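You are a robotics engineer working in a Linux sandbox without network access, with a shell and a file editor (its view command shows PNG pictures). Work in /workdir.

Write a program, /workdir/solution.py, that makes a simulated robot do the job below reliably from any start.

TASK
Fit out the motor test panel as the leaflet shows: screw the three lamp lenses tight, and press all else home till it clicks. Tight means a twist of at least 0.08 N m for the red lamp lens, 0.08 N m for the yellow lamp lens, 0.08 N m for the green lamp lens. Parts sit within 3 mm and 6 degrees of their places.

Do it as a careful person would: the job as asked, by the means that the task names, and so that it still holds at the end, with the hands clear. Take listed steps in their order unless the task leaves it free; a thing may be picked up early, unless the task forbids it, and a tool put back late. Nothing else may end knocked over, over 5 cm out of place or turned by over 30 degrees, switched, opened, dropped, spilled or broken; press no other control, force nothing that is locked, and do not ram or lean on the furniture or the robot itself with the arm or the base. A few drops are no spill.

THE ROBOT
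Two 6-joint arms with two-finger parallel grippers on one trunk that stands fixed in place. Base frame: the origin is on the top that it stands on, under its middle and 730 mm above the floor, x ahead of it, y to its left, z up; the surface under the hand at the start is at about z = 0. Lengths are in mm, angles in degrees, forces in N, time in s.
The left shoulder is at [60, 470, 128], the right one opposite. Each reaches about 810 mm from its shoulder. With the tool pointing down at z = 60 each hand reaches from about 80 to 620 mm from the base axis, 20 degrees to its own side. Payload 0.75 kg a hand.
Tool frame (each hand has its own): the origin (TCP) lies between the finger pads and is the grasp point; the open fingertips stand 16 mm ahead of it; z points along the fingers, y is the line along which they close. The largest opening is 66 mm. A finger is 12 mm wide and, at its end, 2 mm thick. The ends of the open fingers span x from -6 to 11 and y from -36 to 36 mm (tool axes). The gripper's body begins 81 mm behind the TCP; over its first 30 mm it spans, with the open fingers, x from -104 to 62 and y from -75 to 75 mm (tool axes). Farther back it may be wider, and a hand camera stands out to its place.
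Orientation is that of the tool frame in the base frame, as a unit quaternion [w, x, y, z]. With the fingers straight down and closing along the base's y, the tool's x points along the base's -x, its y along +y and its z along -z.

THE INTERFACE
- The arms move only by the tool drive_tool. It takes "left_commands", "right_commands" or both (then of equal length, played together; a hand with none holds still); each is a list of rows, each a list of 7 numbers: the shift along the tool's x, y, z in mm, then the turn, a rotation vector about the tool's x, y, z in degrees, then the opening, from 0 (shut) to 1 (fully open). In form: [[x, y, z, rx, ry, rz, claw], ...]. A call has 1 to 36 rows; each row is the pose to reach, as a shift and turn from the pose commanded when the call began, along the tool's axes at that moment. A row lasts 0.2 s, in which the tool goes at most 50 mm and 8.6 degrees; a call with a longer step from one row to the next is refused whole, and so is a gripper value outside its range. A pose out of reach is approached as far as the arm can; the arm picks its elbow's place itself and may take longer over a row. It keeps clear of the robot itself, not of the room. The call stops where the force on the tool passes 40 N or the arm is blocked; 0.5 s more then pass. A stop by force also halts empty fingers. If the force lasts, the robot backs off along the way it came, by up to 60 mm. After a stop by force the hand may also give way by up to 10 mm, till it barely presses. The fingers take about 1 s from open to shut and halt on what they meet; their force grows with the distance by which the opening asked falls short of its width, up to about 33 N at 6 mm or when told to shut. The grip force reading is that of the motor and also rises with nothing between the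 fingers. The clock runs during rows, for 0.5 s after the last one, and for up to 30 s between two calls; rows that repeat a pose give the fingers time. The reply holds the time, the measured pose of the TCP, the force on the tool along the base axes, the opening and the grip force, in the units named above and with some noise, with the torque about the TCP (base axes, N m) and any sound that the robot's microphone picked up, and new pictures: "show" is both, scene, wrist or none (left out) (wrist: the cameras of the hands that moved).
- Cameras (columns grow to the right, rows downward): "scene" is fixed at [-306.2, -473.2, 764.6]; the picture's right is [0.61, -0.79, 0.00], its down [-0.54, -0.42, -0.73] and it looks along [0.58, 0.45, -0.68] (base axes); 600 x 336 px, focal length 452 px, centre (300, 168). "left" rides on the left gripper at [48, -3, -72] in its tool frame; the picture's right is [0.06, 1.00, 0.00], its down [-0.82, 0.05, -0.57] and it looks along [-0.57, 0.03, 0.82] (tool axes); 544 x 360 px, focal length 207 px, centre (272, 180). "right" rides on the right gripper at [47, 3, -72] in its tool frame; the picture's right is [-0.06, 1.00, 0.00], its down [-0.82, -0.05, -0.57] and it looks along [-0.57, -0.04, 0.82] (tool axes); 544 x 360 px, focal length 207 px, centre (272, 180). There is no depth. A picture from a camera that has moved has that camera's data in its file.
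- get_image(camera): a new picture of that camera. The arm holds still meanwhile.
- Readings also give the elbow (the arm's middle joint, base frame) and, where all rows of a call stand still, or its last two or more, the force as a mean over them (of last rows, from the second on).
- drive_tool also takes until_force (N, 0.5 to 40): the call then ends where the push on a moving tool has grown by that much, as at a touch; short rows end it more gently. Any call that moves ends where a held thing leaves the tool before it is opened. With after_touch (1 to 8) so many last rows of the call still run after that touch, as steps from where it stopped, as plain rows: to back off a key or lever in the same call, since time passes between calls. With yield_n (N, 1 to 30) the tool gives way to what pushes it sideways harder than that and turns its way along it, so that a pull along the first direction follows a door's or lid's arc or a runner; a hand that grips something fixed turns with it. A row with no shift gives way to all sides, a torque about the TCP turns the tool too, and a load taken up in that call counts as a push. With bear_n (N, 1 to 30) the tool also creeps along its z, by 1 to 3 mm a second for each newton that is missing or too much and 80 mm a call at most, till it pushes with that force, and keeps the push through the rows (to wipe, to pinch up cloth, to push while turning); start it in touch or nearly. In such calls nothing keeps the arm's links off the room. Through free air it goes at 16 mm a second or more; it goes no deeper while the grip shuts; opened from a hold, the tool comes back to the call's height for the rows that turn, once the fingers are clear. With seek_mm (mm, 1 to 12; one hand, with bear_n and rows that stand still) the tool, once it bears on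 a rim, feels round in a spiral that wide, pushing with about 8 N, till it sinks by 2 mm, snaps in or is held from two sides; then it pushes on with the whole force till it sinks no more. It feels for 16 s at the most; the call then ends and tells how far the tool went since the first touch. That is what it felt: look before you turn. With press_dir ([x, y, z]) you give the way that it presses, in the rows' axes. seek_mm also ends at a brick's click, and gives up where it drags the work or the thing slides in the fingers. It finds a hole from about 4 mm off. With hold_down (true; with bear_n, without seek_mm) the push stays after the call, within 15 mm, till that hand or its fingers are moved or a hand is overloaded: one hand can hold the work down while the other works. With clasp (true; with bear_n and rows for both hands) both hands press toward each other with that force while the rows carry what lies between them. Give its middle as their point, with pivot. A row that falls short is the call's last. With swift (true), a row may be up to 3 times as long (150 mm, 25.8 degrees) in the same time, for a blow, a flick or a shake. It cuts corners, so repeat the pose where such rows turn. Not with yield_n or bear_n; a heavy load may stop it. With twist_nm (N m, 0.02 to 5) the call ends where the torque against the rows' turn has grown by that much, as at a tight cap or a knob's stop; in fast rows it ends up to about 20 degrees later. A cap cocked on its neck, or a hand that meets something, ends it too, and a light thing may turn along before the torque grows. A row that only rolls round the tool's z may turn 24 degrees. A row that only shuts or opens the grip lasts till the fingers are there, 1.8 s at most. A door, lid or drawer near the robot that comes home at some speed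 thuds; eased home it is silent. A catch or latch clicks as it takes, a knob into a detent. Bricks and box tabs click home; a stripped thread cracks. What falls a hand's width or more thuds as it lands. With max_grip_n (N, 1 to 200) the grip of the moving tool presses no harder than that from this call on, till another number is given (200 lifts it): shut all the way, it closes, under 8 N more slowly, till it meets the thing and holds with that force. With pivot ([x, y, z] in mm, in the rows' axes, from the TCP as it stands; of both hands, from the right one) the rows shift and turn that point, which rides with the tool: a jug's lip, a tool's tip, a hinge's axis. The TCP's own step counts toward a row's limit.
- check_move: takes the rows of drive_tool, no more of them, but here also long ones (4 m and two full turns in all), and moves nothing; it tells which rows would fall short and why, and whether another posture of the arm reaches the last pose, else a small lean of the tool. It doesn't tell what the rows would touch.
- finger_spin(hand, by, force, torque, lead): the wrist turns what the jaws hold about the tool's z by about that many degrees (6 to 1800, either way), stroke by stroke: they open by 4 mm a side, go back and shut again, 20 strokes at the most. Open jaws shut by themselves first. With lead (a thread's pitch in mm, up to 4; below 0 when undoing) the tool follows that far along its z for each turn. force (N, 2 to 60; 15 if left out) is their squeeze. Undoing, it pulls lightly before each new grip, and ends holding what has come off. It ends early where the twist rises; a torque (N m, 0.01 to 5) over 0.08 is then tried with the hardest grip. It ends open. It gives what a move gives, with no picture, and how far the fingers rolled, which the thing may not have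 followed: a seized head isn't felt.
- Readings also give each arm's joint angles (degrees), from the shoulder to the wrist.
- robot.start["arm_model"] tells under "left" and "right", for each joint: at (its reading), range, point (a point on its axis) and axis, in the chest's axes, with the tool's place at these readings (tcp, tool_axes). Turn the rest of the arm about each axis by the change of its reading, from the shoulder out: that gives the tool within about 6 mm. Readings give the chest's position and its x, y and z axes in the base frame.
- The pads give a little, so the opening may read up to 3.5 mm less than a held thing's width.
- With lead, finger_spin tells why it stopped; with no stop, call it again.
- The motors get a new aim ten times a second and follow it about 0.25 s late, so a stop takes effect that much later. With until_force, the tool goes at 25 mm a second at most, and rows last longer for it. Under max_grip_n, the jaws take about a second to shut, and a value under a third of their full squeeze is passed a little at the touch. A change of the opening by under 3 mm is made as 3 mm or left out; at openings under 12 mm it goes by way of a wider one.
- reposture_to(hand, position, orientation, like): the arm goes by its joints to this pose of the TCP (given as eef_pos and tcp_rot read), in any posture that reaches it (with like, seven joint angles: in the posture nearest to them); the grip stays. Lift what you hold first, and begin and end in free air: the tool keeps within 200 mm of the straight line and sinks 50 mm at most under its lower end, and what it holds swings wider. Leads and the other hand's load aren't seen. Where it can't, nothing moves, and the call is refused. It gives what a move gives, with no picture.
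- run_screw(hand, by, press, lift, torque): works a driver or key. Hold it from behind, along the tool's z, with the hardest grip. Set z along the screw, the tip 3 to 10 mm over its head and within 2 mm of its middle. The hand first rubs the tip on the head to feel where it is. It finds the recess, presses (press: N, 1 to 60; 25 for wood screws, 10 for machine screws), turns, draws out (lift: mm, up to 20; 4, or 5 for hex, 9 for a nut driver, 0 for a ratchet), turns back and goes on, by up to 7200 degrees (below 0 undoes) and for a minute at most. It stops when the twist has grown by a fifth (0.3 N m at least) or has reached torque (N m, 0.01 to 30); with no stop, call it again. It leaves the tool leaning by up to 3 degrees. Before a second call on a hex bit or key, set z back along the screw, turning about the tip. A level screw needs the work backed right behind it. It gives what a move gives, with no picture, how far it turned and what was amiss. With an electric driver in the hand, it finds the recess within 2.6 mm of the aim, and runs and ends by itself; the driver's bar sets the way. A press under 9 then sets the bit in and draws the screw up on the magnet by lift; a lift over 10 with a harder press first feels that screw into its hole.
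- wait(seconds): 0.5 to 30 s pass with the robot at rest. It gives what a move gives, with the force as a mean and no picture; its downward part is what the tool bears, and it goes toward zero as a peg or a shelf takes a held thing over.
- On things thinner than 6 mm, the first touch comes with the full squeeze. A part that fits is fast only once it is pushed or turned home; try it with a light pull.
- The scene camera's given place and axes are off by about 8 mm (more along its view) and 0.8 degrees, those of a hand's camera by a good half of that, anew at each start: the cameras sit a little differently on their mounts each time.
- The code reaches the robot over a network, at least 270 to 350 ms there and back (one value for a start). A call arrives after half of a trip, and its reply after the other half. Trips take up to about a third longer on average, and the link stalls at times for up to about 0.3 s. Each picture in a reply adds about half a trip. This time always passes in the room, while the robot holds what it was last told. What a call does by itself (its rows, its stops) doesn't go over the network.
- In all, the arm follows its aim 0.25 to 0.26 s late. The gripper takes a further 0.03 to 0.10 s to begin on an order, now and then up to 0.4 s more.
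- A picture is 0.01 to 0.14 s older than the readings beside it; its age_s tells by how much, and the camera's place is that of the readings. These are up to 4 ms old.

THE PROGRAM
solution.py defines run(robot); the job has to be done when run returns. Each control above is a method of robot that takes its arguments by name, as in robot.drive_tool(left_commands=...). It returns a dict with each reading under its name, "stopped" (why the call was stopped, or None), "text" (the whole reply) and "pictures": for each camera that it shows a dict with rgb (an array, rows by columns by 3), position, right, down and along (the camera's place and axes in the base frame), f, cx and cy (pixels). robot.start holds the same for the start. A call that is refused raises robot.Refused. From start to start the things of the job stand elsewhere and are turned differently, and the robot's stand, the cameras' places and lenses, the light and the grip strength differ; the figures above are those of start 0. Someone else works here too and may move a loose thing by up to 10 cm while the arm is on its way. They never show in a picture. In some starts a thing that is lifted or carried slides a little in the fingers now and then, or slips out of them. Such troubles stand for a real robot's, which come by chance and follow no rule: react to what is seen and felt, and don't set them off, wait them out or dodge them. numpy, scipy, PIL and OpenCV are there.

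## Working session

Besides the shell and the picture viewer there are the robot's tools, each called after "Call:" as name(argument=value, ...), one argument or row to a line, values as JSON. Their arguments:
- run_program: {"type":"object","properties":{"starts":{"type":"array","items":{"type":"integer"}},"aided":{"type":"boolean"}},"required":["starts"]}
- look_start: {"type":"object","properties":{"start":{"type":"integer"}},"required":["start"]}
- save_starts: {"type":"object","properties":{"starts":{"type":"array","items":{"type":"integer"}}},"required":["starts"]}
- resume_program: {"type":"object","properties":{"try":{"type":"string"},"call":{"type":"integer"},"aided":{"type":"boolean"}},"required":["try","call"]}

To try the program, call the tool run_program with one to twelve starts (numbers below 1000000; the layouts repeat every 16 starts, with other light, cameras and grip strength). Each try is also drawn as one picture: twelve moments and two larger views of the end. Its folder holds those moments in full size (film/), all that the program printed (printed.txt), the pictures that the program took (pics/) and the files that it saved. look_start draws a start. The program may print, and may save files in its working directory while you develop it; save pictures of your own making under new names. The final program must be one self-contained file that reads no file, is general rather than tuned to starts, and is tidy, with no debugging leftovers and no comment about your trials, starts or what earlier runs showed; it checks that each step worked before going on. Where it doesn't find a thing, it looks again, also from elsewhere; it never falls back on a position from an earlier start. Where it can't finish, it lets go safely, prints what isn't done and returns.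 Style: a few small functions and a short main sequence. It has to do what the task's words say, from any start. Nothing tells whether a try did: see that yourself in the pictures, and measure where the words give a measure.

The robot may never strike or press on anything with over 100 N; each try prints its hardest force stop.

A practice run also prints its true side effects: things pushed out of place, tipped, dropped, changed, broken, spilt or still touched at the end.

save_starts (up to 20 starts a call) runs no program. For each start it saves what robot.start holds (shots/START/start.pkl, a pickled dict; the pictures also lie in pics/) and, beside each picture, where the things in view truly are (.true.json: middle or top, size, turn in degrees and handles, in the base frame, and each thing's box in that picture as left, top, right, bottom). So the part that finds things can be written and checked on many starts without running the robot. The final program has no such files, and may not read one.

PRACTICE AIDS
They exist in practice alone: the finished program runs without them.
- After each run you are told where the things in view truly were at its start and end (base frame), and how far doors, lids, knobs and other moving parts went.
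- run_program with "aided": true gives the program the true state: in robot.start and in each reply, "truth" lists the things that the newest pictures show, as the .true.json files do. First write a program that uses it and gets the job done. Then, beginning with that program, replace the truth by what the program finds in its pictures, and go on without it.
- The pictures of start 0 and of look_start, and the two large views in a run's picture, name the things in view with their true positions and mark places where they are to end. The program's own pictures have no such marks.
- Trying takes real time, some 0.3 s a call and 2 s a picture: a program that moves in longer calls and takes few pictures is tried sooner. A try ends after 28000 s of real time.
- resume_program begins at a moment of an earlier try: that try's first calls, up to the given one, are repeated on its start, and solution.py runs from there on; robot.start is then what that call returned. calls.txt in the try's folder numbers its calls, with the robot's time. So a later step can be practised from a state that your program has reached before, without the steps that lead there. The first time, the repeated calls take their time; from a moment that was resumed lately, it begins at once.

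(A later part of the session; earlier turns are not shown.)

```bash
cd /workdir; cat src/h_world.py src/i_space.py src/j_plan.py
```

```text
# ---------------------------------------------------------------- what is known about the bench
STATES = ['lost', 'loose', 'held', 'placed', 'home']


class Part(Thing):
    def __init__(self, kind):
        super().__init__(kind.shape, None)
        self.kind, self.state, self.setbacks = kind, 'lost', 0


class Bench:
    def __init__(self, robot):
        self.hands = [Hand(robot, name) for name in SIDE]
        self.parts = [Part(kind) for kind in LEAFLET_ORDER for _ in kind.seats]
        self.trunk, self.panel, self.leaflet, self.boards = Thing(TRUNK, np.eye(4)), None, None, {}
        self.sightings, self.ruled_out, self.chance = [], [], np.random.default_rng(0)

    def fixtures(self):
        return [thing for thing in (self.trunk, self.panel, self.leaflet, *self.boards.values()) if thing]

    def standing(self, *apart):
        return [part for part in self.parts if part.state not in ('lost', 'held') and part not in apart]

    def things(self, *apart):
        return self.fixtures() + self.standing(*apart)

    def floor(self, place):
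        """Roughly how high the surface under a place is."""
        return PANEL_TOP + 4 if (abs(apply(inv(self.panel.T), place)[:2]) < PANEL[0].points.max(0)[:2]).all() else 6

    def sight(self, view, found):
        """Note how the panel looked from a camera, and so learn how far the arms' readings are off."""
        if found.match < 0.6 or found.count < 120:
            return False
        self.panel = self.panel or Thing(PANEL, levelled(found.T))
        doubt = 2 * np.linalg.inv(found.known + np.eye(6) * 1e-3) + np.diag([0.2] * 3 + [0.06] * 3) ** 2
        self.sightings.append((view.hand, view.q, self.panel, inv(found.T) @ view.T, np.linalg.cholesky(np.linalg.inv(doubt)).T))
        self.calibrate()
        return True

    def move_panel(self, T):
        """The panel has been shifted, and with it all that is on it."""
        for part in self.parts:
            if part.state in ('placed', 'home'):
                part.T = T @ inv(self.panel.T) @ part.T
        self.panel = Thing(PANEL, T)

    def calibrate(self):
        """Find the arms' errors and the panel's place that together explain the sightings best."""
        start = self.panel.T

        def misses(x):
            self.panel.T = start @ step((x[24], x[25], 0, 0, 0, x[26]))
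            found = [(x[:24].reshape(2, 12) - USUAL_ERRORS) / ERROR_SPREAD, x[24:] / 100]
            for hand, errors in zip(self.hands, x[:24].reshape(2, 12)):
                hand.errors, own = errors, [sighting for sighting in self.sightings[-60:] + self.sightings[:-60][:24] if sighting[0] is hand]
                if own:
                    _, qs, panels, cameras, weights = zip(*own)
                    off = np.linalg.inv(hand.tool(np.array(qs)) @ hand.mount) @ [panel.T for panel in panels] @ cameras
                    turn = np.degrees(off[:, [2, 0, 1], [1, 2, 0]] - off[:, [1, 2, 0], [2, 0, 1]]) / 2
                    found.append(np.einsum('nij,nj->ni', weights, np.c_[off[:, :3, 3], turn]))
            return np.concatenate([part.ravel() for part in found])

        first = np.r_[self.hands[0].errors, self.hands[1].errors, 0, 0, 0]
        misses(least_squares(misses, first, loss='soft_l1', f_scale=2, xtol=1e-4, ftol=1e-4, max_nfev=15).x)

    def balance(self, hand, views):
        """Take the colour cast out of a camera's pictures: the bare sheet of the panel is grey."""
        bare = apply(self.panel.T, [(x, y, PANEL_TOP + 3) for x, y in ((-40, -30), (35, -15), (-72, 37), (-72, -37), (40, 5))])
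        seen = [view.colours(view.pixels(bare)[0][None])[0][view.shows(bare)] / view.balance for view in views]
        hand.balance = 170 / np.median(np.vstack(seen), 0)

    def find_furniture(self, views):
        """Find the two boards and the leaflet."""
        x, y = self.panel.T[:2, 3]
        for shape, side in ((FUSE_BOARD, 1), (RELAY_BOARD, -1)):
            near = best_views(views, np.array([x, y + side * 300, 10]), [self.trunk, self.panel], 4)
            guesses = hunt(shape, (x - 120, x + 120), sorted((y + side * 220, y + side * 400)), range(-24, 25, 8), near[:2], [self.panel])
            self.boards[side] = Thing(shape, fit_level(shape, guesses, near, self.things()).T)
        near = sorted(views, key=lambda view: -view.shows(np.array([(500, y + k, 30) for k in range(-300, 301, 20)])).sum())[:5]
        guesses = hunt(LEAFLET, (520, 700), (y - 180, y + 180), (-8, -4, 0, 4, 8), near[:3])
        self.leaflet = Thing(LEAFLET, fit_level(LEAFLET, guesses, near).T)

    def patches(self, views, tint, floors):
        """Patches of a tint that nothing known accounts for, the nearest seen first: place, area and floor under it."""
        found = []
        for view, floor in itertools.product(views, floors):
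            places, areas = spots(view, tint, floor + 14)
            free = ~view.hidden(places + 6 * Z, self.fixtures()) & ~view.hidden(places - 8 * Z, self.standing(), 3)
            found += [(np.linalg.norm(view.T[:3, 3] - place), place, area, floor)
                      for place, area in zip(places[free], areas[free]) if self.floor(place) == floor]
        return [patch[1:] for patch in sorted(found, key=lambda patch: patch[0])]

    def find_lost(self, views, floors=(6,)):
        """Look in these views for the parts whose places aren't known, and believe the clearest finds first."""
        lost = [part for part in self.parts if part.state == 'lost']
        for tint in [*TINTS, 'dark']:
            kinds, finds = {part.kind for part in lost if part.shape[0].tint == tint}, []
            for place, area, floor in self.patches(views, tint, floors) if kinds else []:
                near = best_views(views, place, self.fixtures(), 4)
                if near and all(np.linalg.norm(place - tried) > 12 + 12 * (found.match > 0.6) for found, _, tried in finds):
                    finds += sorted([(search(kind, place, floor, near, self.things()), kind, place) for kind in kinds if 0.15 < area / kind.patch < 2.5],
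                                    key=lambda find: -find[0].score)[:1]
            for found, kind, _ in sorted(finds, key=lambda find: -find[0].match):
                part = next((part for part in lost if part.kind is kind and part.state == 'lost'), None)
                taken = [other.middle for other in self.standing()] + [place for sort, place in self.ruled_out if sort is kind]
                note('   find', kind.name, found.match, found.count, apply(found.T, kind.shape.middle), angle(found.T[:3, 2], Z))
                if part and found.match > 0.42 and all(np.linalg.norm(apply(found.T, kind.shape.middle) - place) > 12 for place in taken):
                    part.T, part.state = rested(kind.shape, found.T), 'loose'


# ---------------------------------------------------------------- free space
MAP_CORNER, MAP_SIZE, CELL = np.array([-150, -840]), np.array([660, 1120]), 1.5
MARGINS = (2.5, 6, 13)


def skin(points, spacing):
    """Points all over the surface of a convex body."""
    hull = ConvexHull(points)
    found = [hull.points[hull.vertices]]
    for corners in hull.points[hull.simplices]:
        count = int(2 * np.linalg.norm(np.ptp(corners, axis=0)) / spacing) + 1
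        i, j = np.triu_indices(count + 1)
        found.append(np.c_[i, j - i, count - j] @ corners / count)
    found = np.vstack(found)
    return found[np.unique(np.round(found / spacing), axis=0, return_index=True)[1]]


BLADE = skin(finger_shape(0)[0].points, 6)
FINGERTIP = BLADE[BLADE[:, 2] > -22]
FINGER = skin(finger_shape(0)[1].points, 16)
PALM = np.vstack([skin(points, 24) for points in (
    box((-24, -77, -108), (24, 77, -77)), box((22, -18, -105), (63, 18, -62)), box((-40, -45, -240), (40, 45, -105)),
    [(x, y, z) for x, z in ((-22, -85), (-104, -100), (-122, -130), (-100, -160), (-22, -160)) for y in (-25, 25)])])


def both_fingers(points, gap):
    return np.vstack([(points + gap / 2 * Y) * (1, side, 1) for side in (1, -1)])


@functools.lru_cache(40)
def height_patches(shape, T_bytes):
    """For each solid piece of a placed shape: its cells in the map, and its height there when grown by each margin."""
    T, patches = np.frombuffer(T_bytes).reshape(4, 4), []
    for piece in (shape[k] for k in shape.solids):
        cells = (apply(T, piece.points)[:, :2] - MAP_CORNER) / CELL
        low, high = (np.clip(ends, 0, MAP_SIZE).astype(int) for ends in (cells.min(0) - 13, cells.max(0) + 14))
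        x, y = (MAP_CORNER[k] + CELL * (np.arange(low[k], high[k]) + 0.5) for k in (0, 1))
        margins = np.array(MARGINS)[:, None, None]
        top = np.full((3, len(x), len(y)), 999.0)
        bottom = -top
        for a, b, c, d in piece.planes @ inv(T):
            z = (margins - d - a * x[:, None] - b * y) / (c if abs(c) > 1e-4 else 1e-4)
            top, bottom = (top, np.maximum(bottom, z)) if c <= -1e-4 else (np.minimum(top, z), bottom)
        patches.append((np.s_[:, low[0]:high[0], low[1]:high[1]], np.where(top > bottom, top - margins, 0).astype(np.float32)))
    return patches


class Space:
    """A map of heights. What is free at one height is free straight above it too."""

    def __init__(self, things):
        self.heights = np.zeros((3, *MAP_SIZE), np.float32)
        self.heights[:, int((700 - MAP_CORNER[0]) / CELL):] = 999
        for thing in things:
            for cells, heights in height_patches(thing.shape, thing.T.tobytes()):
                self.heights[cells] = np.maximum(self.heights[cells], heights)

    def above(self, points, margin):
        """How high points are above the map, with everything in it grown sideways by one of the margins."""
        i, j = (np.clip((points[..., k] - MAP_CORNER[k]) / CELL, 0, MAP_SIZE[k] - 1).astype(int) for k in (0, 1))
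        return points[..., 2] - self.heights[margin, i, j]

    def room(self, tools, points, margin):
        """For each tool pose, the least height of these points of the hand above the map."""
        points = np.c_[points, np.ones(len(points))].astype(np.float32)
        return self.above((tools[:, :3].astype(np.float32) @ points.T).transpose(0, 2, 1), margin).min(1, initial=999)

    def arm_room(self, hand, qs):
        elbow, wrist, _ = links(hand.side, qs)
        forearm = wrist[:, None] + np.linspace(0, 1, 7)[:, None] * (elbow - wrist)[:, None]
        return self.above(forearm[:, :, None] + 40 * np.array([X, -X, Y, -Y, -Z]), 2).min((1, 2), initial=999)

    def free_room(self, hand, qs, gap):
        """How much room the arm, and what it holds, has to spare at each of these joint positions on its way."""
        points = np.vstack([both_fingers(FINGERTIP[::3], gap), both_fingers(FINGER, gap), PALM])
        if hand.load:
            points = np.vstack([points, apply(hand.load.T, skin(hand.load.shape.corners, 14))])
        return np.minimum(self.room(hand.tool(qs), points, 2) - 12, self.arm_room(hand, qs) - 10)

    def route(self, hand, goal, gap):
        """Joint positions that lead freely to a goal: straight, or by way of higher ones."""
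        ends = hand.T, hand.tool(goal)
        lifts = [[hand.joints(shifted(T, max(0, z - T[2, 3]) * Z)) for T in ends] for z in (130, 190, 260)]
        hubs = [hand.joints(pointing_down((x, hand.side * y, 230))) for x, y in ((290, 150), (290, 330), (220, 230))]
        hubs = [np.r_[hub[:5], spin] for hub in hubs for spin in (hand.q[5], (hand.q[5] + goal[5]) / 2, goal[5])]
        best = -np.inf, None
        for via in [[], *lifts, *[[up, hub, over] for up, over in lifts[:2] for hub in hubs]]:
            route = [q for q in via if joint_room(q) > -3] + [goal]
            qs = np.vstack([np.linspace(a, b, int(np.abs(b - a).max() / 2) + 2) for a, b in itertools.pairwise([hand.q, *route])])
            room = self.free_room(hand, qs, gap)
            room = room.min() - min(0, room[0], room[-1])
            if room >= -1:
                return route
            best = max(best, (room, route), key=lambda tried: tried[0])
        if best[0] < -8:
            raise Trouble(f'the {hand.name} hand finds no free way')
        return best[1]

    def flat_spots(self, radius, near, count):
        """Roomy level places on the table or on a board, some way apart, on which to put a part down."""
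        heights = self.heights[0, ::4, ::4]
        x, y = np.meshgrid(*(MAP_CORNER[k] + 4 * CELL * np.arange(heights.shape[k]) for k in (0, 1)), indexing='ij')
        free = 4 * CELL * sum(cv2.distanceTransform((abs(heights - z) < 0.6).astype(np.uint8), cv2.DIST_L2, 5) for z in (0, BOARD_TOP))
        worth = np.minimum(free, radius + 40) - 0.07 * np.hypot(x - near[0], y - near[1])
        worth[(free < radius + 8) | (x < 120) | (x > 500) | (abs(y) > 560)] = -np.inf
        found = []
        while len(found) < count and worth.max() > -np.inf:
            at = np.unravel_index(worth.argmax(), worth.shape)
            found.append(np.array([x[at], y[at], heights[at]]))
            worth[np.hypot(x - x[at], y - y[at]) < 110] = -np.inf
        return found


# ---------------------------------------------------------------- planning grips, and changes of grip
HOVER, STEEPEST, PUT_DOWN_COST = 55, 57, 3.0


def squarely(kind, T):
    """A round part's pose, turned about its own axis so that its y axis is level."""
    if not kind.round or abs(T[2, 2]) > 0.995:
        return T
    y = unit(np.cross(Z, T[:3, 2]))
    return pose(np.c_[np.cross(y, T[:3, 2]), y, T[:3, 2]], T[:3, 3])


def reach_and_room(hand, tools, width, space):
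    """The cost of coming down from above to each tool pose round a thing of this width, and how far to open for it."""
    qs = hand.joints(tools)
    room = np.minimum(joint_room(qs), joint_room(hand.joints(tools + pose(0 * UPRIGHT, HOVER * Z) - pose(0 * UPRIGHT))) + 2)
    cost = np.where(room > 0, np.maximum(1 - room / 12, 0) ** 2 + (qs[:, 5] / 300) ** 2, np.inf)
    gaps = np.full(len(tools), width + 16.0)
    for points, margin, least in ((both_fingers(FINGERTIP, width + 6), 0, 0.8), (np.vstack([both_fingers(FINGER, width + 6), PALM]), 1, 4)):
        left = np.isfinite(cost)
        room = space.room(tools[left], points, margin) - least
        cost[left] += np.where(room > 0, 0.6 * np.maximum(1 - room / (2.5 + 4 * margin), 0), np.inf)
    left = np.flatnonzero(np.isfinite(cost))
    wide = space.room(tools[left], both_fingers(np.vstack([FINGERTIP, FINGER]), width + 16), 0) > 0.8
    roomy = np.minimum(space.room(tools[left], both_fingers(FINGERTIP, width + 12), 1), space.room(tools[left], PALM, 2) - 4) > 0.8
    cost[left] += 0.5 * ~wide + 0.4 * ~roomy + np.where(space.arm_room(hand, qs[left]) > 0, 0, np.inf)
    gaps[left[~wide]] = width + 7
    return cost, gaps


class Holds:
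    """For each of some grips, the best way for one hand to hold a part at a pose: cost, turn of the part and opening."""

    def __init__(self, hand, kind, T, space, grips, widths, steepest=STEEPEST):
        tools = squarely(kind, T) @ kind.spins[:, None] @ grips
        lean, slant = np.degrees([np.arccos(np.clip(-tools[..., 2, 2], -1, 1)), np.arcsin(np.minimum(abs(tools[..., 2, 1]), 1))])
        cost = np.where((lean < steepest) & (slant < 32), 0.5 * (lean / 45) ** 2 + 0.5 * (slant / 15) ** 2, np.inf)
        gaps = np.zeros(cost.shape) + widths
        for width in set(widths):
            chosen = np.isfinite(cost) & (widths == width)
            extra, gaps[chosen] = reach_and_room(hand, tools[chosen], width, space)
            cost[chosen] += extra
        best = cost.argmin(0), np.arange(len(grips))
        self.hand, self.cost, self.tools, self.gaps = hand, cost[best], tools[best], gaps[best]


class Plan:
    """How to get a part to its seat: in one grip, or by putting it down on the way and taking it anew.
    With no seat, the part is only to be put down elsewhere."""

    def __init__(self, bench, part, seat, *apart):
        self.bench, self.part, self.kind, self.seat = bench, part, part.kind, seat
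        self.space = Space(bench.things(part, *apart))
        self.stops, self.to_go = None, None

    def holds(self, hand, T):
        return Holds(hand, self.kind, T, self.space, self.kind.grips, self.kind.widths)

    def onward(self, hand):
        """For each grip, the cost of the rest of the way."""
        cost = np.full(len(self.kind.grips), np.inf) if self.seat is None else self.holds(hand, self.bench.panel.T @ self.seat).cost
        return cost if self.stops is None else np.minimum(cost, (self.tables[hand] + self.to_go[:, None]).min(0, initial=np.inf))

    def weigh_stops(self):
        """List the places to put the part down, and find the cost of going on from each."""
        kind, self.stops = self.kind, []
        space = Space(self.bench.things() + [self.part]) if self.seat is None else self.space
        for spot in space.flat_spots(np.linalg.norm(np.ptp(kind.shape.corners, axis=0)) / 2, (self.part.middle + self.bench.panel.middle) / 2, 5):
            for R in kind.rests:
                for yaw in [0] if kind.round and abs(R[2, 2]) > 0.9 else range(0, 360, 30):
                    points = kind.shape.corners @ (rot(yaw * Z) @ R).T
                    self.stops.append(pose(rot(yaw * Z) @ R, spot - [*(points.min(0) + points.max(0))[:2] / 2, points[:, 2].min()]))
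        for stand in (self.bench.boards[-1].T @ stand for stand in kind.stands):
            if space.room(stand[None], skin(kind.shape.corners, 6) * (1, 1, 0), 0)[0] > -1:
                self.stops += [stand @ pose(rot(yaw * Z)) for yaw in range(0, 360, 90)]
        self.tables = {hand: np.array([self.holds(hand, T).cost for T in self.stops]).reshape(-1, len(kind.grips)) for hand in self.bench.hands}
        self.to_go = np.full(len(self.stops), PUT_DOWN_COST if self.seat is None else np.inf)
        for _ in range(0 if self.seat is None else 3):
            ways = [self.tables[hand] + kind.grip_costs + self.onward(hand) for hand in self.bench.hands]
            self.to_go = PUT_DOWN_COST + np.hstack(ways).min(1)

    def take(self):
        """The best way to take the part up: cost, hand, tool pose, width and opening."""
        ways = []
        for hand in self.bench.hands:
            holds = self.holds(hand, self.part.T)
            cost = holds.cost + self.kind.grip_costs + np.minimum(self.onward(hand), np.inf if self.stops is None else 40)
            k = cost.argmin()
            ways.append((cost[k], hand, holds.tools[k], self.kind.widths[k], holds.gaps[k]))
        best = min(ways, key=lambda way: way[0])
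        if best[0] > PUT_DOWN_COST + 1 and self.stops is None:
            self.weigh_stops()
            return self.take()
        return best

    def put(self, hand):
        """The best place for the part as it truly lies in the hand: cost, whether it is the seat, tool pose and opening."""
        def way(T, to_go):
            holds = Holds(hand, self.kind, T, self.space, inv(hand.load.T)[None], np.array([hand.load.width]), STEEPEST + 6)
            return holds.cost[0] + to_go, to_go == 0, holds.tools[0], holds.gaps[0]
        ways = [] if self.seat is None else [way(self.bench.panel.T @ self.seat, 0)]
        if not ways or np.isinf(ways[0][0]):
            if self.stops is None:
                self.weigh_stops()
            ways += [way(T, min(to_go, 50)) for T, to_go in zip(self.stops, self.to_go)]
            ways.append((100, False, self.part.T @ inv(hand.load.T), hand.load.width + 8))
        return min(ways, key=lambda way: way[0])
```

```bash
cd /workdir; cat src/k_look.py src/l_handle.py src/m_seat.py
```

```text
# ---------------------------------------------------------------- going about and looking
def park(bench, hand):
    """Take a hand out of the other one's way."""
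    home = hand.joints(pointing_down((270, hand.side * 440, 260)))
    if np.abs(hand.q - home)[:3].max() > 8:
        hand.drive(Space(bench.things()).route(hand, home, hand.gap))


def travel(bench, hand, T, gap=None, show='none'):
    for other in bench.hands:
        if other is not hand and other.side * other.T[1, 3] < 330 - min(hand.side * T[1, 3], 0) and hand.side * T[1, 3] < 330:
            park(bench, other)
    hand.drive(Space(bench.things()).route(hand, hand.joints(T), max(hand.gap, gap or 0)), gap=gap, show=show)


def look_from(bench, hand, T, gap=FULL_GAP):
    travel(bench, hand, T, gap, 'wrist')
    return hand.look()


def viewpoints(bench, hand, place, distance):
    """Tool poses from which the hand's camera has a clear view of a place, with their joint positions."""
    turns = [pointing_down((0, 0, 0), yaw, lean) for yaw in range(0, 360, 30) for lean in (0, 18, -18, 35, -35)]
    tools = np.array([shifted(T, place - apply(T, (12, aside, distance))) for T in turns for aside in (-55, 0, 55)])
    qs = hand.joints(tools)
    good = np.flatnonzero((joint_room(qs) > 3) & (Space(bench.things()).free_room(hand, qs, FULL_GAP) > 5))
    fixtures = [thing for thing in bench.fixtures() if thing not in bench.boards.values()]
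    good = [k for k in good if not any(thing.shape.blocks(apply(inv(thing.T), (tools[k] @ hand.mount)[:3, 3]), apply(inv(thing.T), [place + 12 * Z]), 0)
                                       for thing in fixtures)]
    return tools[good], qs[good]


def look_at(bench, place, distance=85, count=2):
    """Views of a place from different sides, by the hand that is nearer to it if that can."""
    hands = sorted(bench.hands, key=lambda hand: hand.side * (40 - place[1]))
    for hand, farther in itertools.product(hands, (0, 45)):
        tools, qs = viewpoints(bench, hand, place, distance + farther)
        if len(tools) >= 2 * count:
            break
    else:
        return []
    sights, views = unit((tools @ hand.mount)[:, :3, 3] - place), []
    cost = 150 * (1 + tools[:, 2, 2]) + 150 * np.maximum(0.85 - sights[:, 2], 0) + bench.chance.uniform(0, 12, len(tools))
    for _ in range(count):
        k = np.argmin(cost + np.abs(qs - hand.q).max(1) / 3)
        views.append(look_from(bench, hand, tools[k]))
        cost = cost + 4 * np.maximum(34 - angle(sights, sights[k]), 0)
    return views


def sight_panel(bench, view, reach=0):
    """Use a view of the panel to refine what is known about the arms."""
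    guess = slide(PANEL, bench.panel.T, [view], reach, spacing=6)[1] if reach else bench.panel.T
    return bench.sight(view, fit_panel(view, [guess], bench.standing()))


def check_panel(bench, view):
    """Make sure that the panel is where it was, and follow it if it is not."""
    found, (x, y) = fit_panel(view, [bench.panel.T], bench.standing()), bench.panel.T[:2, 3]
    place = apply(inv(bench.panel.T), view.hand.T[:3, 3] * (1, 1, 0) + SOCKET_TOP * Z)
    note('panel', found.match, found.count, apply(found.T, place) - apply(bench.panel.T, place))
    if found.match < 0.35 < found.count / 400:
        found = fit_panel(view, hunt(PANEL, (x - 120, x + 120), (y - 120, y + 120), rotvec(bench.panel.T)[2] + np.arange(-8, 9, 4), [view]))
    if found.match > 0.65 and np.linalg.norm((apply(found.T, place) - apply(bench.panel.T, place))[:2]) > 3:
        note('PANEL MOVED', unstep(found.T), unstep(bench.panel.T))
        bench.move_panel(fit_level(PANEL, [levelled(found.T)], [view]).T)
        raise Trouble('the panel has moved')
    bench.sight(view, found)


def sweep(hand, places, yaw=0):
    """Views from high over the bench."""
    views = []
    for x, y in places:
        hand.drive([hand.joints(pointing_down((x, hand.side * y, 270), yaw))], gap=FULL_GAP, show='wrist')
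        views.append(hand.look())
    return views


def meet_panel(bench, hand):
    """Find the panel from above, then look at it from enough sides to know the arm."""
    for place in ((300, 90), (260, 30), (340, 150), (290, 0), (240, 170), (350, 70)):
        view = sweep(hand, [place])[0]
        xs, ys = [bench.panel.T[k, 3] + np.array([-60, 60]) for k in (0, 1)] if bench.panel else [(200, 420), (-180, 240)]
        if bench.sight(view, fit_panel(view, hunt(PANEL, xs, ys, (-10, -6, -2, 2, 6, 10), [view]))):
            break
    else:
        raise Trouble(f'the {hand.name} hand does not find the panel')
    bench.balance(hand, [hand.renewed(view)])
    bench.leaflet = bench.leaflet or Thing(LEAFLET, pose(p=bench.panel.T[:3, 3] + 245 * X))
    tools, qs = viewpoints(bench, hand, apply(bench.panel.T, (-15, hand.side * 30, 45)), 115)
    seen, views = [view.q], []
    for _ in range(8):
        novelty = np.min([np.minimum(np.linalg.norm((qs - q) * (1, 1, 1, 1.5, 1.5, 0.7), axis=1), 60) for q in seen], 0)
        k = np.argmax(novelty - np.abs(qs - hand.q).max(1) / 8)
        seen.append(qs[k])
        view = look_from(bench, hand, tools[k])
        views += [view] if sight_panel(bench, view, 15) else []
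        if len(views) == 4:
            return bench.balance(hand, [hand.renewed(view) for view in views])
    raise Trouble(f'the {hand.name} camera does not show the panel clearly')


ZONE = [(430, 240), (300, 240), (170, 250), (200, 450), (320, 450), (440, 450)]


def survey(bench):
    """Get to know the cameras, the arms and all that is on the bench."""
    views = []
    for hand in bench.hands:
        own = sweep(hand, ZONE)
        hand.find_mount(own)
        views += own
    for hand in bench.hands:
        meet_panel(bench, hand)
        views += sweep(hand, [(420, 110), (150, 110)])
        hand.drive([hand.joints(pointing_down((270, hand.side * 440, 260)))])
    for view in views:
        sight_panel(bench, view.hand.renewed(view), 8)
    views = [view.hand.renewed(view) for view in views]
    bench.find_furniture(views)
    bench.find_lost(views)
    note('survey', [part.kind.name for part in bench.parts if part.state == 'lost'], [unstep(thing.T) for thing in bench.fixtures()[1:]])


def seek(bench, part, seat):
    """Look for a lost part where it was last, then farther and farther from there."""
    side = 1 if part.kind in (BLACK_CAPACITOR, WHITE_CAPACITOR, FUSE, COVER) else -1
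    last = (bench.boards[side] if part.T is None else part).middle * (1, 1, 0) + 20 * Z
    places = sorted(np.array(list(itertools.product((150, 310, 470), range(-640, 641, 160), [20.0]))), key=lambda place: np.linalg.norm(place - last))
    views = []
    for place in [last] + places:
        views += look_at(bench, place, 160)
        bench.find_lost(views[-4:], (6, PANEL_TOP + 4) if part.T is not None else (6,))
        note('seek', part.kind.name, place, part.state)
        if part.state != 'lost':
            return
    bench.ruled_out = []
    raise Trouble(f'the {part.kind.name} is nowhere to be seen')


# ---------------------------------------------------------------- taking up and putting down
class Load(Thing):
    """A part in the fingers: its pose in the tool's axes, and the pictures that show it lying so."""

    def __init__(self, part, T, width):
        super().__init__(part.shape, T)
        self.part, self.width, self.views = part, width, []


def miss(bench, part, views):
    """A part is not where it was taken to be; it may show elsewhere in the same views."""
    part.state = 'lost'
    bench.find_lost(views)
    raise Trouble(f'the {part.kind.name} is not where it was')


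def locate(bench, part):
    """Look closely at a part and at its neighbours."""
    views, others = look_at(bench, part.middle), bench.things(part)
    found = fit_part(part.kind, part.T, views, others)
    if views:
        found = max(found, search(part.kind, apply(part.T, part.shape[0].middle), bench.floor(part.middle), views, others), key=lambda found: found.score)
    note('locate', part.kind.name, found.match, found.count, apply(found.T, part.shape.middle), angle(found.T[:3, 2], Z), apply(found.T, part.shape.middle) - part.middle, views=views, things=[Thing(part.shape, found.T)])
    if found.match < 0.45:
        bench.ruled_out.append((part.kind, part.middle))
        miss(bench, part, views)
    part.T = rested(part.shape, found.T)
    for other in bench.standing(part):
        if other.state == 'loose' and np.linalg.norm(other.middle - part.middle) < 110:
            found = fit_part(other.kind, other.T, views, bench.things(other), (4, 4, 1.5, 5, 5, 10))
            other.T = rested(other.shape, found.T) if found.match > 0.6 and found.count > 60 else other.T


def look_in_hand(hand, view):
    """Fit the held part to a view from the hand's own camera. Earlier views count too, unless it has slid since."""
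    load = hand.load
    if not hand.holds(load.width):
        raise Trouble(f'the {load.part.kind.name} is not held as it was')
    new = View(view.picture, hand.mount, [Thing(finger_shape(round(load.width)), np.eye(4))], hand.balance)

    def fitted(T, views, spread=(3, 0.7, 3, 2, 6, 2), reaches=(10, 7, 5, 3, 2, 2)):
        return fit(load.shape, T, views, spread, pose(p=(0, 0, 8)), reaches, spacing=4, grow=1)

    slides = [pose(p=(x, 0, z + 10)) @ pose(rot(turn * Y)) @ pose(p=-10 * Z) for x, z, turn in itertools.product((-5, 5), (-5, 5), (-18, 0, 18))]
    slid = max((fitted(T @ load.T, [new]) for T in [np.eye(4)] + slides), key=lambda found: found.score)
    kept = fitted(load.T, load.views + [new])
    stays = fitted(kept.T, [new], [0.01] * 6, [2])
    note('in hand', kept.match, stays.match, stays.count, slid.match, slid.count, unstep(kept.T @ inv(load.T)), unstep(slid.T @ inv(load.T)), views=[new], things=[Thing(load.shape, kept.T)])
    if slid.match > stays.match + 0.15 and slid.score > stays.score:
        note('SLID', views=[new], things=[Thing(load.shape, slid.T)])
        load.T, load.views = slid.T, [new]
    else:
        load.T, load.views = kept.T, load.views[-2:] + [new]
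    view.in_hand.append(Thing(load.shape, view.T @ inv(hand.mount) @ load.T))


def pick(bench, part, hand, tool, width, gap):
    """Take a part up, after a last look at it."""
    view = look_from(bench, hand, shifted(tool, HOVER * Z), gap)
    last = fit_part(part.kind, part.T, [view], bench.things(part), (2, 2, 1, 3, 3, 5))
    moved = apply(last.T, part.shape.middle) - part.middle
    note('last look', last.match, last.count, moved, views=[view], things=[Thing(part.shape, last.T)])
    if last.count > 20 and last.match < 0.3:
        miss(bench, part, [view])
    part.T, tool = last.T, shifted(tool, moved * (1, 1, 0.5))
    if np.linalg.norm(moved) > 4:
        raise Trouble(f'the {part.kind.name} has moved')
    hand.line(shifted(tool, 22 * Z))
    hand.line(tool, 60)
    hand.settle(tool, 1.3)
    note('at grip', pose_gap(tool, hand.T), hand.force)
    hand.set_gap(0)
    note('shut', hand.gap, width, pose_gap(tool, hand.T), hand.force)
    if not hand.holds(width):
        raise Trouble(f'the grip on the {part.kind.name} missed')
    centred = shifted(inv(hand.T) @ part.T, -(inv(hand.T) @ tool)[1, 3] * Y)
    hand.load, part.state = Load(part, centred, width), 'held'
    hand.line(shifted(hand.T, HOVER * Z), show='wrist')
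    look_in_hand(hand, hand.look())


def let_go(hand, gap, state):
    """Open the fingers, and take them off the part."""
    part = hand.load.part
    part.T, part.state, hand.load = hand.T @ hand.load.T, state, None
    hand.set_gap(gap)
    hand.line(shifted(hand.T, HOVER * Z))


def put_down(hand, tool, gap):
    hand.line(shifted(tool, 11 * Z))
    hand.settle(shifted(tool, 11 * Z), 1.3)
    hand.line(shifted(tool, -1 * Z), 25)
    hand.push(tool, 2)
    hand.push(tool, 0)
    note('put down', pose_gap(tool, hand.T), hand.force)
    let_go(hand, gap, 'loose')


# ---------------------------------------------------------------- pushing and screwing home
PUSHES = (10, 14, 18, 22, 27, 32)
TIGHT, TURNING_SQUEEZE = 0.15, 12


def push_till_click(hand, tool, through):
    for force in PUSHES:
        if hand.clicked or hand.push(tool, force, through):
            break
        note('push', force, pose_gap(tool, hand.T), hand.force)
    hand.push(tool, 0)


def insert(hand, tool, gap):
    """Lower the held part onto its seat, feel for the way in, and push till it clicks."""
    part, through = hand.load.part, apply(tool, hand.load.T[:3, 3])
    above, hand.clicked = shifted(tool, (part.kind.entry + 4) * Z), False
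    hand.line(above)
    hand.settle(above, 0.7)
    note('above', pose_gap(tool, hand.T), hand.force)
    hand.line(shifted(above, -8 * Z), 15)
    for circle in (0, 1.5, 3, 4.5):
        hand.push(tool, 5, through, circle)
        note('feel', circle, pose_gap(tool, hand.T), hand.force)
        if hand.clicked or part.kind in LENSES or hand.T[2, 3] < tool[2, 3] + part.kind.entry - 2.5:
            break
    else:
        raise Trouble(f'the {part.kind.name} does not go in')
    if part.kind in LENSES:
        hand.push(tool, 0)
    else:
        push_till_click(hand, tool, through)
    let_go(hand, gap, 'home' if hand.clicked and part.kind not in LENSES else 'placed')


def height_over_seat(bench, part, seat, views):
    """How far a part stands proud of its seat. One that does not stand straight over it is loose again."""
    T, others = bench.panel.T @ seat, bench.things(part)
    found = max((fit_part(part.kind, shifted(T, z * Z), views, others, (2, 2, 4, 4, 4, 4)) for z in (0, part.kind.entry)), key=lambda found: found.score)
    off, tilt = found.T[:3, 3] - T[:3, 3], angle(found.T[:3, 2], T[:3, 2])
    note('over seat', found.match, found.count, off, tilt, views=views, things=[Thing(part.shape, found.T)])
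    if found.match < 0.3 or np.linalg.norm(off[:2]) > 4 or tilt > 12 or off[2] > part.kind.entry + 3:
        part.T, part.state = found.T, 'loose'
        raise Trouble(f'the {part.kind.name} is not in its socket')
    part.T = shifted(T, off[2] * Z)
    return off[2]


def easiest(bench, part, tools, width):
    """The hand and the one of these tool poses that is easiest to come down to, with the opening for it."""
    ways = [(cost + 4 * (1 + tool[2, 2]), hand, tool, gap) for hand in bench.hands
            for tool, cost, gap in zip(tools, *reach_and_room(hand, np.array(tools), width, Space(bench.things(part))))]
    cost, *way = min(ways, key=lambda way: way[0])
    if np.isinf(cost):
        raise Trouble(f'no hand gets at the {part.kind.name}')
    return way


def press_home(bench, part, seat):
    """Press a part that stands in its socket with both fingertips, till it clicks."""
    before = height_over_seat(bench, part, seat, look_at(bench, part.middle))
    corners = apply(part.T, part.shape.corners)
    top, across = np.r_[part.middle[:2], corners[:, 2].max()], 90 * (np.ptp(corners[:, 0]) > np.ptp(corners[:, 1]) + 8)
    turns = [pointing_down((0, 0, 0), rotvec(bench.panel.T)[2] + across + yaw, lean) for yaw in (0, 180) for lean in (0, 12, -12, 25, -25)]
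    hand, tool, _ = easiest(bench, part, [shifted(T, top - apply(T, (3.5, 0, 16))) for T in turns], 8)
    travel(bench, hand, shifted(tool, HOVER * Z), 18)
    hand.line(shifted(tool, 8 * Z))
    hand.settle(shifted(tool, 8 * Z), 1)
    hand.line(shifted(tool, -3 * Z), 20)
    hand.clicked = False
    push_till_click(hand, tool, top)
    hand.line(shifted(hand.T, HOVER * Z))
    if not hand.clicked and min(before, height_over_seat(bench, part, seat, look_at(bench, part.middle))) > 1.5:
        part.state = 'loose'
        raise Trouble(f'the {part.kind.name} does not click home')
    part.T, part.state = bench.panel.T @ seat, 'home'


def turn_till_tight(hand, tool, gap):
    """Turn a lens stroke by stroke, in a grip that slips before the thread can strip. Returns whether it came tight."""
    for _ in range(9):
        hand.set_gap(0, TURNING_SQUEEZE)
        if not hand.holds(LENSES[0].widths[0]):
            return False
        hand.push(tool, 4)
        stopped = hand.roll(310, 11, twist_nm=TIGHT)
        note('stroke', stopped, hand.q[5], pose_gap(tool, hand.T)[:3], hand.force, hand.reply[hand.name + '_torque'][2], (inverse(hand.side, hand.aim) - hand.q)[5], hand.gap)
        if stopped:
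            tight_test(hand, tool)
        turned = tool @ pose(rot(-hand.side * (hand.q - hand.joints(tool))[5] * Z))
        hand.push(turned, 0)
        hand.set_gap(gap)
        if stopped:
            return True
        hand.roll(-310, 23)
        hand.settle(tool, 1.2, 2)
    return False


def screw_home(bench, part, seat):
    """Screw a lens that stands on its neck down till it is tight, with the hand's own axis on the lamp's."""
    place = (bench.panel.T @ seat)[:3, 3] + 22 * Z
    hand, tool, gap = easiest(bench, part, [pointing_down(place, yaw) for yaw in range(0, 360, 90)], part.kind.widths[0])
    tool = tool @ pose(rot((-155 + hand.side * hand.joints(tool)[5]) * Z))
    height_over_seat(bench, part, seat, [look_from(bench, hand, shifted(tool, HOVER * Z), gap)])
    hand.line(shifted(tool, 25 * Z))
    hand.line(tool, 60)
    hand.settle(tool, 0.9)
    tight = turn_till_tight(hand, tool, gap)
    hand.line(shifted(hand.T, HOVER * Z))
    if height_over_seat(bench, part, seat, look_at(bench, part.middle)) > 3 or not tight:
        raise Trouble(f'the {part.kind.name} has not come down tight')
    part.state = 'home'
```

```bash
cd /workdir; cat src/n_main.py src/y_rec.py; cat dev.py; cat ed.py
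```

```text
# ---------------------------------------------------------------- the job
def take_up(bench, part, seat):
    """Get a loose part into a hand; if it is hemmed in, move a neighbour away instead."""
    locate(bench, part)
    cost, *way = Plan(bench, part, seat).take()
    note('take', cost, way[0].name, way[1][:3, 3], angle(way[1][:3, 2], -Z), way[2], way[3])
    if np.isfinite(cost):
        return pick(bench, part, *way)
    for other in sorted(bench.standing(part), key=lambda other: np.linalg.norm(other.middle - part.middle))[:3]:
        if other.state == 'loose' and np.isfinite(Plan(bench, part, seat, other).take()[0]):
            locate(bench, other)
            cost, *way = Plan(bench, other, None).take()
            if np.isfinite(cost):
                note('MOVE NEIGHBOUR', other.kind.name)
                pick(bench, other, *way)
                return deliver(bench, other, None)
    raise Trouble(f'there is no way to grip the {part.kind.name}')


def deliver(bench, part, seat):
    """Take a held part to its seat, or else to a place from which a better grip can be had."""
    hand = next(hand for hand in bench.hands if hand.load)
    cost, to_seat, tool, gap = Plan(bench, part, seat).put(hand)
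    note('deliver', cost, to_seat, tool[:3, 3], angle(tool[:3, 2], -Z), gap)
    goal = inv(bench.panel.T) @ tool @ hand.load.T
    view = look_from(bench, hand, shifted(tool, HOVER * Z), None)
    look_in_hand(hand, view)
    if to_seat:
        check_panel(bench, view)
    now = bench.panel.T @ goal @ inv(hand.load.T)
    if np.linalg.norm(pose_gap(tool, now)) > 9:
        raise Trouble(f'the {part.kind.name} has slid in the fingers')
    (insert if to_seat else put_down)(hand, now, gap)


def recover(bench):
    """After a setback: see what the hands still hold, and lift them out of what they are among."""
    for hand in bench.hands:
        hand.read(hand.robot.wait(seconds=0.5))
        if hand.load and hand.gap < min(hand.load.width - 5, 9):
            hand.load.part.T, hand.load.part.state, hand.load = hand.T @ hand.load.T, 'lost', None
        elif hand.load and not hand.holds(hand.load.width):
            hand.load.width = hand.gap + 1
        if not hand.load and not hand.claw:
            hand.set_gap(max(hand.gap + 10, 24))
        if Space(bench.things()).free_room(hand, hand.q[None], hand.gap)[0] < 10:
            with contextlib.suppress(Trouble):
                hand.line(shifted(hand.T, HOVER * Z), 60)


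def next_part(bench, kind, seat):
    """The part to go on with: one that is in a hand or on the panel, or else the one of this kind that lies best."""
    def rank(part):
        return -STATES.index(part.state), part.setbacks, min(Plan(bench, part, seat).take()[0], 20) if part.state == 'loose' else 0
    parts = [part for part in bench.parts if part.state == 'held'] or [part for part in bench.parts if part.kind is kind and part.state != 'home']
    return min(parts, key=rank) if len(parts) > 1 else parts[0]


def fit_out(bench, kind, seat):
    """Get a part of this kind home in a seat, through changes of grip and setbacks."""
    steps = {'lost': seek, 'loose': take_up, 'held': deliver, 'placed': screw_home if kind in LENSES else press_home}
    for _ in range(22):
        part = next_part(bench, kind, seat)
        fresh_start = part.state == 'held' and (part.kind is not kind or part.setbacks % 4 == 3)
        try:
            steps[part.state](bench, part, None if fresh_start else seat)
            part.setbacks += fresh_start
        except Trouble as trouble:
            print(f'{trouble}; trying again')
            note('TROUBLE', trouble)
            part.setbacks += 1
            recover(bench)
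        if part.state == 'home':
            note('HOME', kind.name)
            part.T = bench.panel.T @ seat
            return
    raise Trouble(f'giving up on the {kind.name}')


def hands_off(bench):
    """Put down what is still held, and leave both hands open and clear."""
    for hand in bench.hands:
        for _ in range(3):
            try:
                recover(bench)
                if hand.load:
                    deliver(bench, hand.load.part, None)
                park(bench, hand)
                break
            except (Trouble, hand.robot.Refused) as trouble:
                print(trouble)


def run(robot):
    bench = Bench(robot)
    to_do = [(kind, seat) for kind in LEAFLET_ORDER for seat in kind.seats]
    try:
        survey(bench)
        while to_do:
            fit_out(bench, *to_do[0])
            to_do.pop(0)
    except (Trouble, robot.Refused) as trouble:
        print(trouble)
    hands_off(bench)
    print('Not done: ' + ', '.join(kind.name for kind, _ in to_do) if to_do else 'All parts are home and the lenses are tight.')
import os, pickle, time
np.set_printoptions(suppress=True, precision=2, linewidth=200)
START = int(os.getcwd().split('start')[-1].split('_')[0]) if 'start' in os.getcwd() else -1
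REC = None
NOTE_N = [0]


def _dots(im, v, things, M):
    for t in things:
        s = outline(t.shape, t.T, v, spacing=2)
        if not len(s):
            continue
        u, _ = v.pixels(apply(t.T, s[:, :3]))
        g, su = find_edges(t.shape, s, u, v, 2)
        for p, a, b in zip(u @ M[:, :2].T + M[:, 2], g, su):
            cv2.circle(im, tuple(np.round(p).astype(int)), 1, (0, 255, 255) if abs(a) < .8 and b > .3 else (255, 0, 255), -1)
    return im


def _crop(v, things, w=50, size=240):
    uv, z = v.pixels(things[0].middle[None])
    w = max(w * .7, np.linalg.norm(np.ptp(things[0].shape.corners, axis=0)) * .65)
    sc = size / (2 * v.f * w / max(z[0], 30))
    M = np.array([[sc, 0, size / 2 - sc * uv[0, 0]], [0, sc, size / 2 - sc * uv[0, 1]]])
    im = np.clip(255 * (np.clip(v.rgb * v.balance, 0, 255) / 255) ** .8, 0, 255).astype(np.uint8)
    return _dots(cv2.warpAffine(im, M, (size, size), flags=cv2.INTER_CUBIC), v, things, M)


def note(*what, views=(), things=()):
    text = ' '.join(('%.2f' % w if isinstance(w, (float, np.floating)) else ' '.join(str(w).split()).replace('[ ', '[')) for w in what)
    line = '%d %.0fs %s' % (REC.n if REC else 0, REC.clock if REC else 0, text)
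    if REC and REC.live:
        open('notes.txt', 'a').write(line + '\n')
    else:
        print(line)
    for v in views:
        os.makedirs('n', exist_ok=True)
        im = _crop(v, things)
        cv2.putText(im, line[:34], (2, 12), 0, .42, (255, 255, 255))
        NOTE_N[0] += 1
        cv2.imwrite('n/%04d_%04d.jpg' % (REC.n if REC else 0, NOTE_N[0]), im[..., ::-1])


class Recorder:
    """Logs every call and its reply."""
    live = True

    def __init__(self, robot):
        global REC
        REC, self.robot, self.n, self.clock, self.Refused = self, robot, 0, 0, robot.Refused
        self.file, self.start, self.truth = open('rec.pkl', 'wb'), robot.start, {}
        self.keep('start', {}, robot.start)

    def keep(self, name, args, reply):
        slim = dict(reply) if isinstance(reply, dict) else reply
        if isinstance(reply, dict):
            self.clock = reply.get('clock', self.clock)
            slim['pictures'] = {k: {**p, 'rgb': cv2.imencode('.png', np.asarray(p['rgb']))[1]} for k, p in (reply.get('pictures') or {}).items()}
            self.truth = reply.get('truth', self.truth)
            extra = [l for l in reply.get('text', '').split('\n') if l and not l.startswith(("stops so far", 'left_', 'right_', 'clock', 'chest', 'left joints', 'right joints'))]
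            if extra and name not in ('start', 'get_image'):
                note('   >', name, ' | '.join(e[:260] for e in extra if 'picture' not in e and 'truth' not in e[:8])) if any('picture' not in e and 'truth' not in e[:8] for e in extra) else None
        pickle.dump((name, args, slim), self.file)
        self.file.flush()

    def __getattr__(self, name):
        def call(**args):
            try:
                reply = getattr(self.robot, name)(**args)
            except self.robot.Refused as refusal:
                note('   > REFUSED', name, refusal)
                self.keep(name, args, str(refusal))
                raise
            self.n += 1
            self.keep(name, args, reply)
            return reply
        return call


def save_state(bench, tag):
    index = {id(t): k for k, t in enumerate(bench.hands)}
    state = dict(hands=[{k: v for k, v in h.__dict__.items() if k not in ('robot', 'reply', 'load')} for h in bench.hands],
                 parts=[{k: v for k, v in p.__dict__.items() if k not in ('kind', 'shape', 'found')} for p in bench.parts], panel=bench.panel.T, leaflet=bench.leaflet.T,
                 boards={k: b.T for k, b in bench.boards.items()}, sightings=[(index[id(s[0])], s[1], *s[3:]) for s in bench.sightings])
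    pickle.dump(state, open('state_%d.pkl' % REC.n, 'wb'))


def load_state(robot, path):
    state, bench = pickle.load(open(path, 'rb')), Bench.__new__(Bench)
    bench.parts = [Part(kind) for kind in LEAFLET_ORDER for _ in kind.seats]
    for p, d in zip(bench.parts, state['parts']):
        p.__dict__.update(d)
    bench.hands, bench.ruled_out, bench.chance = [], [], np.random.default_rng(0)
    for d in state['hands']:
        h = Hand.__new__(Hand)
        h.__dict__.update(d, robot=robot, reply={}, clicked=False, load=None)
        bench.hands.append(h)
    bench.trunk, bench.panel, bench.leaflet = Thing(TRUNK, np.eye(4)), Thing(PANEL, state['panel']), Thing(LEAFLET, state['leaflet'])
    bench.boards = {1: Thing(FUSE_BOARD, state['boards'][1]), -1: Thing(RELAY_BOARD, state['boards'][-1])}
    bench.sightings = [(bench.hands[s[0]], s[1], bench.panel, *s[2:]) for s in state['sightings']]
    return bench
"""development helpers: loads the src parts into one namespace"""
import glob,pickle,os,sys,time,json
_src=''.join(open(f).read() for f in sorted(glob.glob('/workdir/src/[a-y]_*.py')))
open('/workdir/_all.py','w').write(_src)
exec(compile(_src,'/workdir/_all.py','exec'),globals())
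from ld import grid,load
np.set_printoptions(suppress=True,precision=2,linewidth=200)
def rgb8(v,gamma=1.): return np.clip(255*(np.clip(v.rgb*v.balance,0,255)/255)**gamma,0,255).astype(np.uint8)
def dots(im,v,things,M,others=(),spacing=1.5):
    for t in things:
        s=outline(t.shape,t.T,v,[o for o in others if o is not t],spacing=spacing)
        if not len(s): continue
        u,_=v.pixels(apply(t.T,s[:,:3]));g,su=find_edges(t.shape,s,u,v,2)
        for p,a,b in zip(u@M[:,:2].T+M[:,2],g,su): cv2.circle(im,tuple(np.round(p).astype(int)),1,(0,255,255) if abs(a)<.8 and b>.3 else (255,0,255),-1)
    return im
def draw(v,things,scale=2,gamma=.9,others=()):
    M=np.array([[scale,0,(scale-1)/2],[0,scale,(scale-1)/2]],float)
    return dots(cv2.warpAffine(rgb8(v,gamma),M,(int(544*scale),int(360*scale)),flags=cv2.INTER_CUBIC),v,things,M,others,5/scale)
def crop(v,things,c=None,w=45,size=260,others=(),gamma=.9):
    c=things[0].middle if c is None else c
    uv,z=v.pixels(c[None]);r=v.f*w/z[0];sc=size/(2*r)
    M=np.array([[sc,0,size/2-sc*uv[0,0]],[0,sc,size/2-sc*uv[0,1]]])
    return dots(cv2.warpAffine(rgb8(v,gamma),M,(size,size),flags=cv2.INTER_CUBIC),v,things,M,others,max(1.5,5/sc))
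def rec(run,pictures=False):
    f=open('/workdir/runs/%s/rec.pkl'%run,'rb');out=[]
    while True:
        try: n,a,r=pickle.load(f)
        except EOFError: return out
        if isinstance(r,dict):
            if pictures:
                for p in r['pictures'].values(): p['rgb']=cv2.imdecode(p['rgb'],1)
            out.append((n,a,r))
def notes_pic(run,lo,hi,out='v/a.png',cols=7):
    fs=[f for f in sorted(glob.glob('/workdir/runs/%s/n/*.jpg'%run)) if lo<=int(os.path.basename(f)[:4])<=hi]
    grid([cv2.imread(f)[...,::-1] for f in fs],cols,out)
def top_view(B,c,w=90,size=420,tools=(),apart=()):
    sp=Space(B.things(*apart));im=np.zeros((size,size,3),np.uint8)+(60,90,70);sc=size/(2*w)
    px=lambda P:np.round(np.c_[size/2-(P[:,1]-c[1])*sc,size/2-(P[:,0]-c[0])*sc]).astype(np.int32)
    im=im.astype(np.uint8);ps=[(apply(t.T,t.shape[k].points),t) for t in B.things() for k in t.shape.solids]
    for P,t in sorted(ps,key=lambda x:x[0][:,2].max()):
        z=P[:,2].max();col=(int(min(255,90+z*3)),)*3 if not hasattr(t,'kind') else (int(min(255,120+z*3)),90,60)
        h=cv2.convexHull(px(P));cv2.fillConvexPoly(im,h,col);cv2.polylines(im,[h],True,(0,0,0))
    for T,g in tools:
        for p in px(apply(T,both_fingers(FINGERTIP,g))): cv2.circle(im,tuple(p),1,(0,255,255),-1)
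    return im
def sub(f,a,b,n=1):
    f='/workdir/'+f;s=open(f).read();assert s.count(a)==n,(f,a,s.count(a));open(f,'w').write(s.replace(a,b))
def cut(f,a,b,new):
    f='/workdir/'+f;s=open(f).read();i=s.index(a);j=s.index(b,i+1) if b else len(s);open(f,'w').write(s[:i]+new+s[j:])
```

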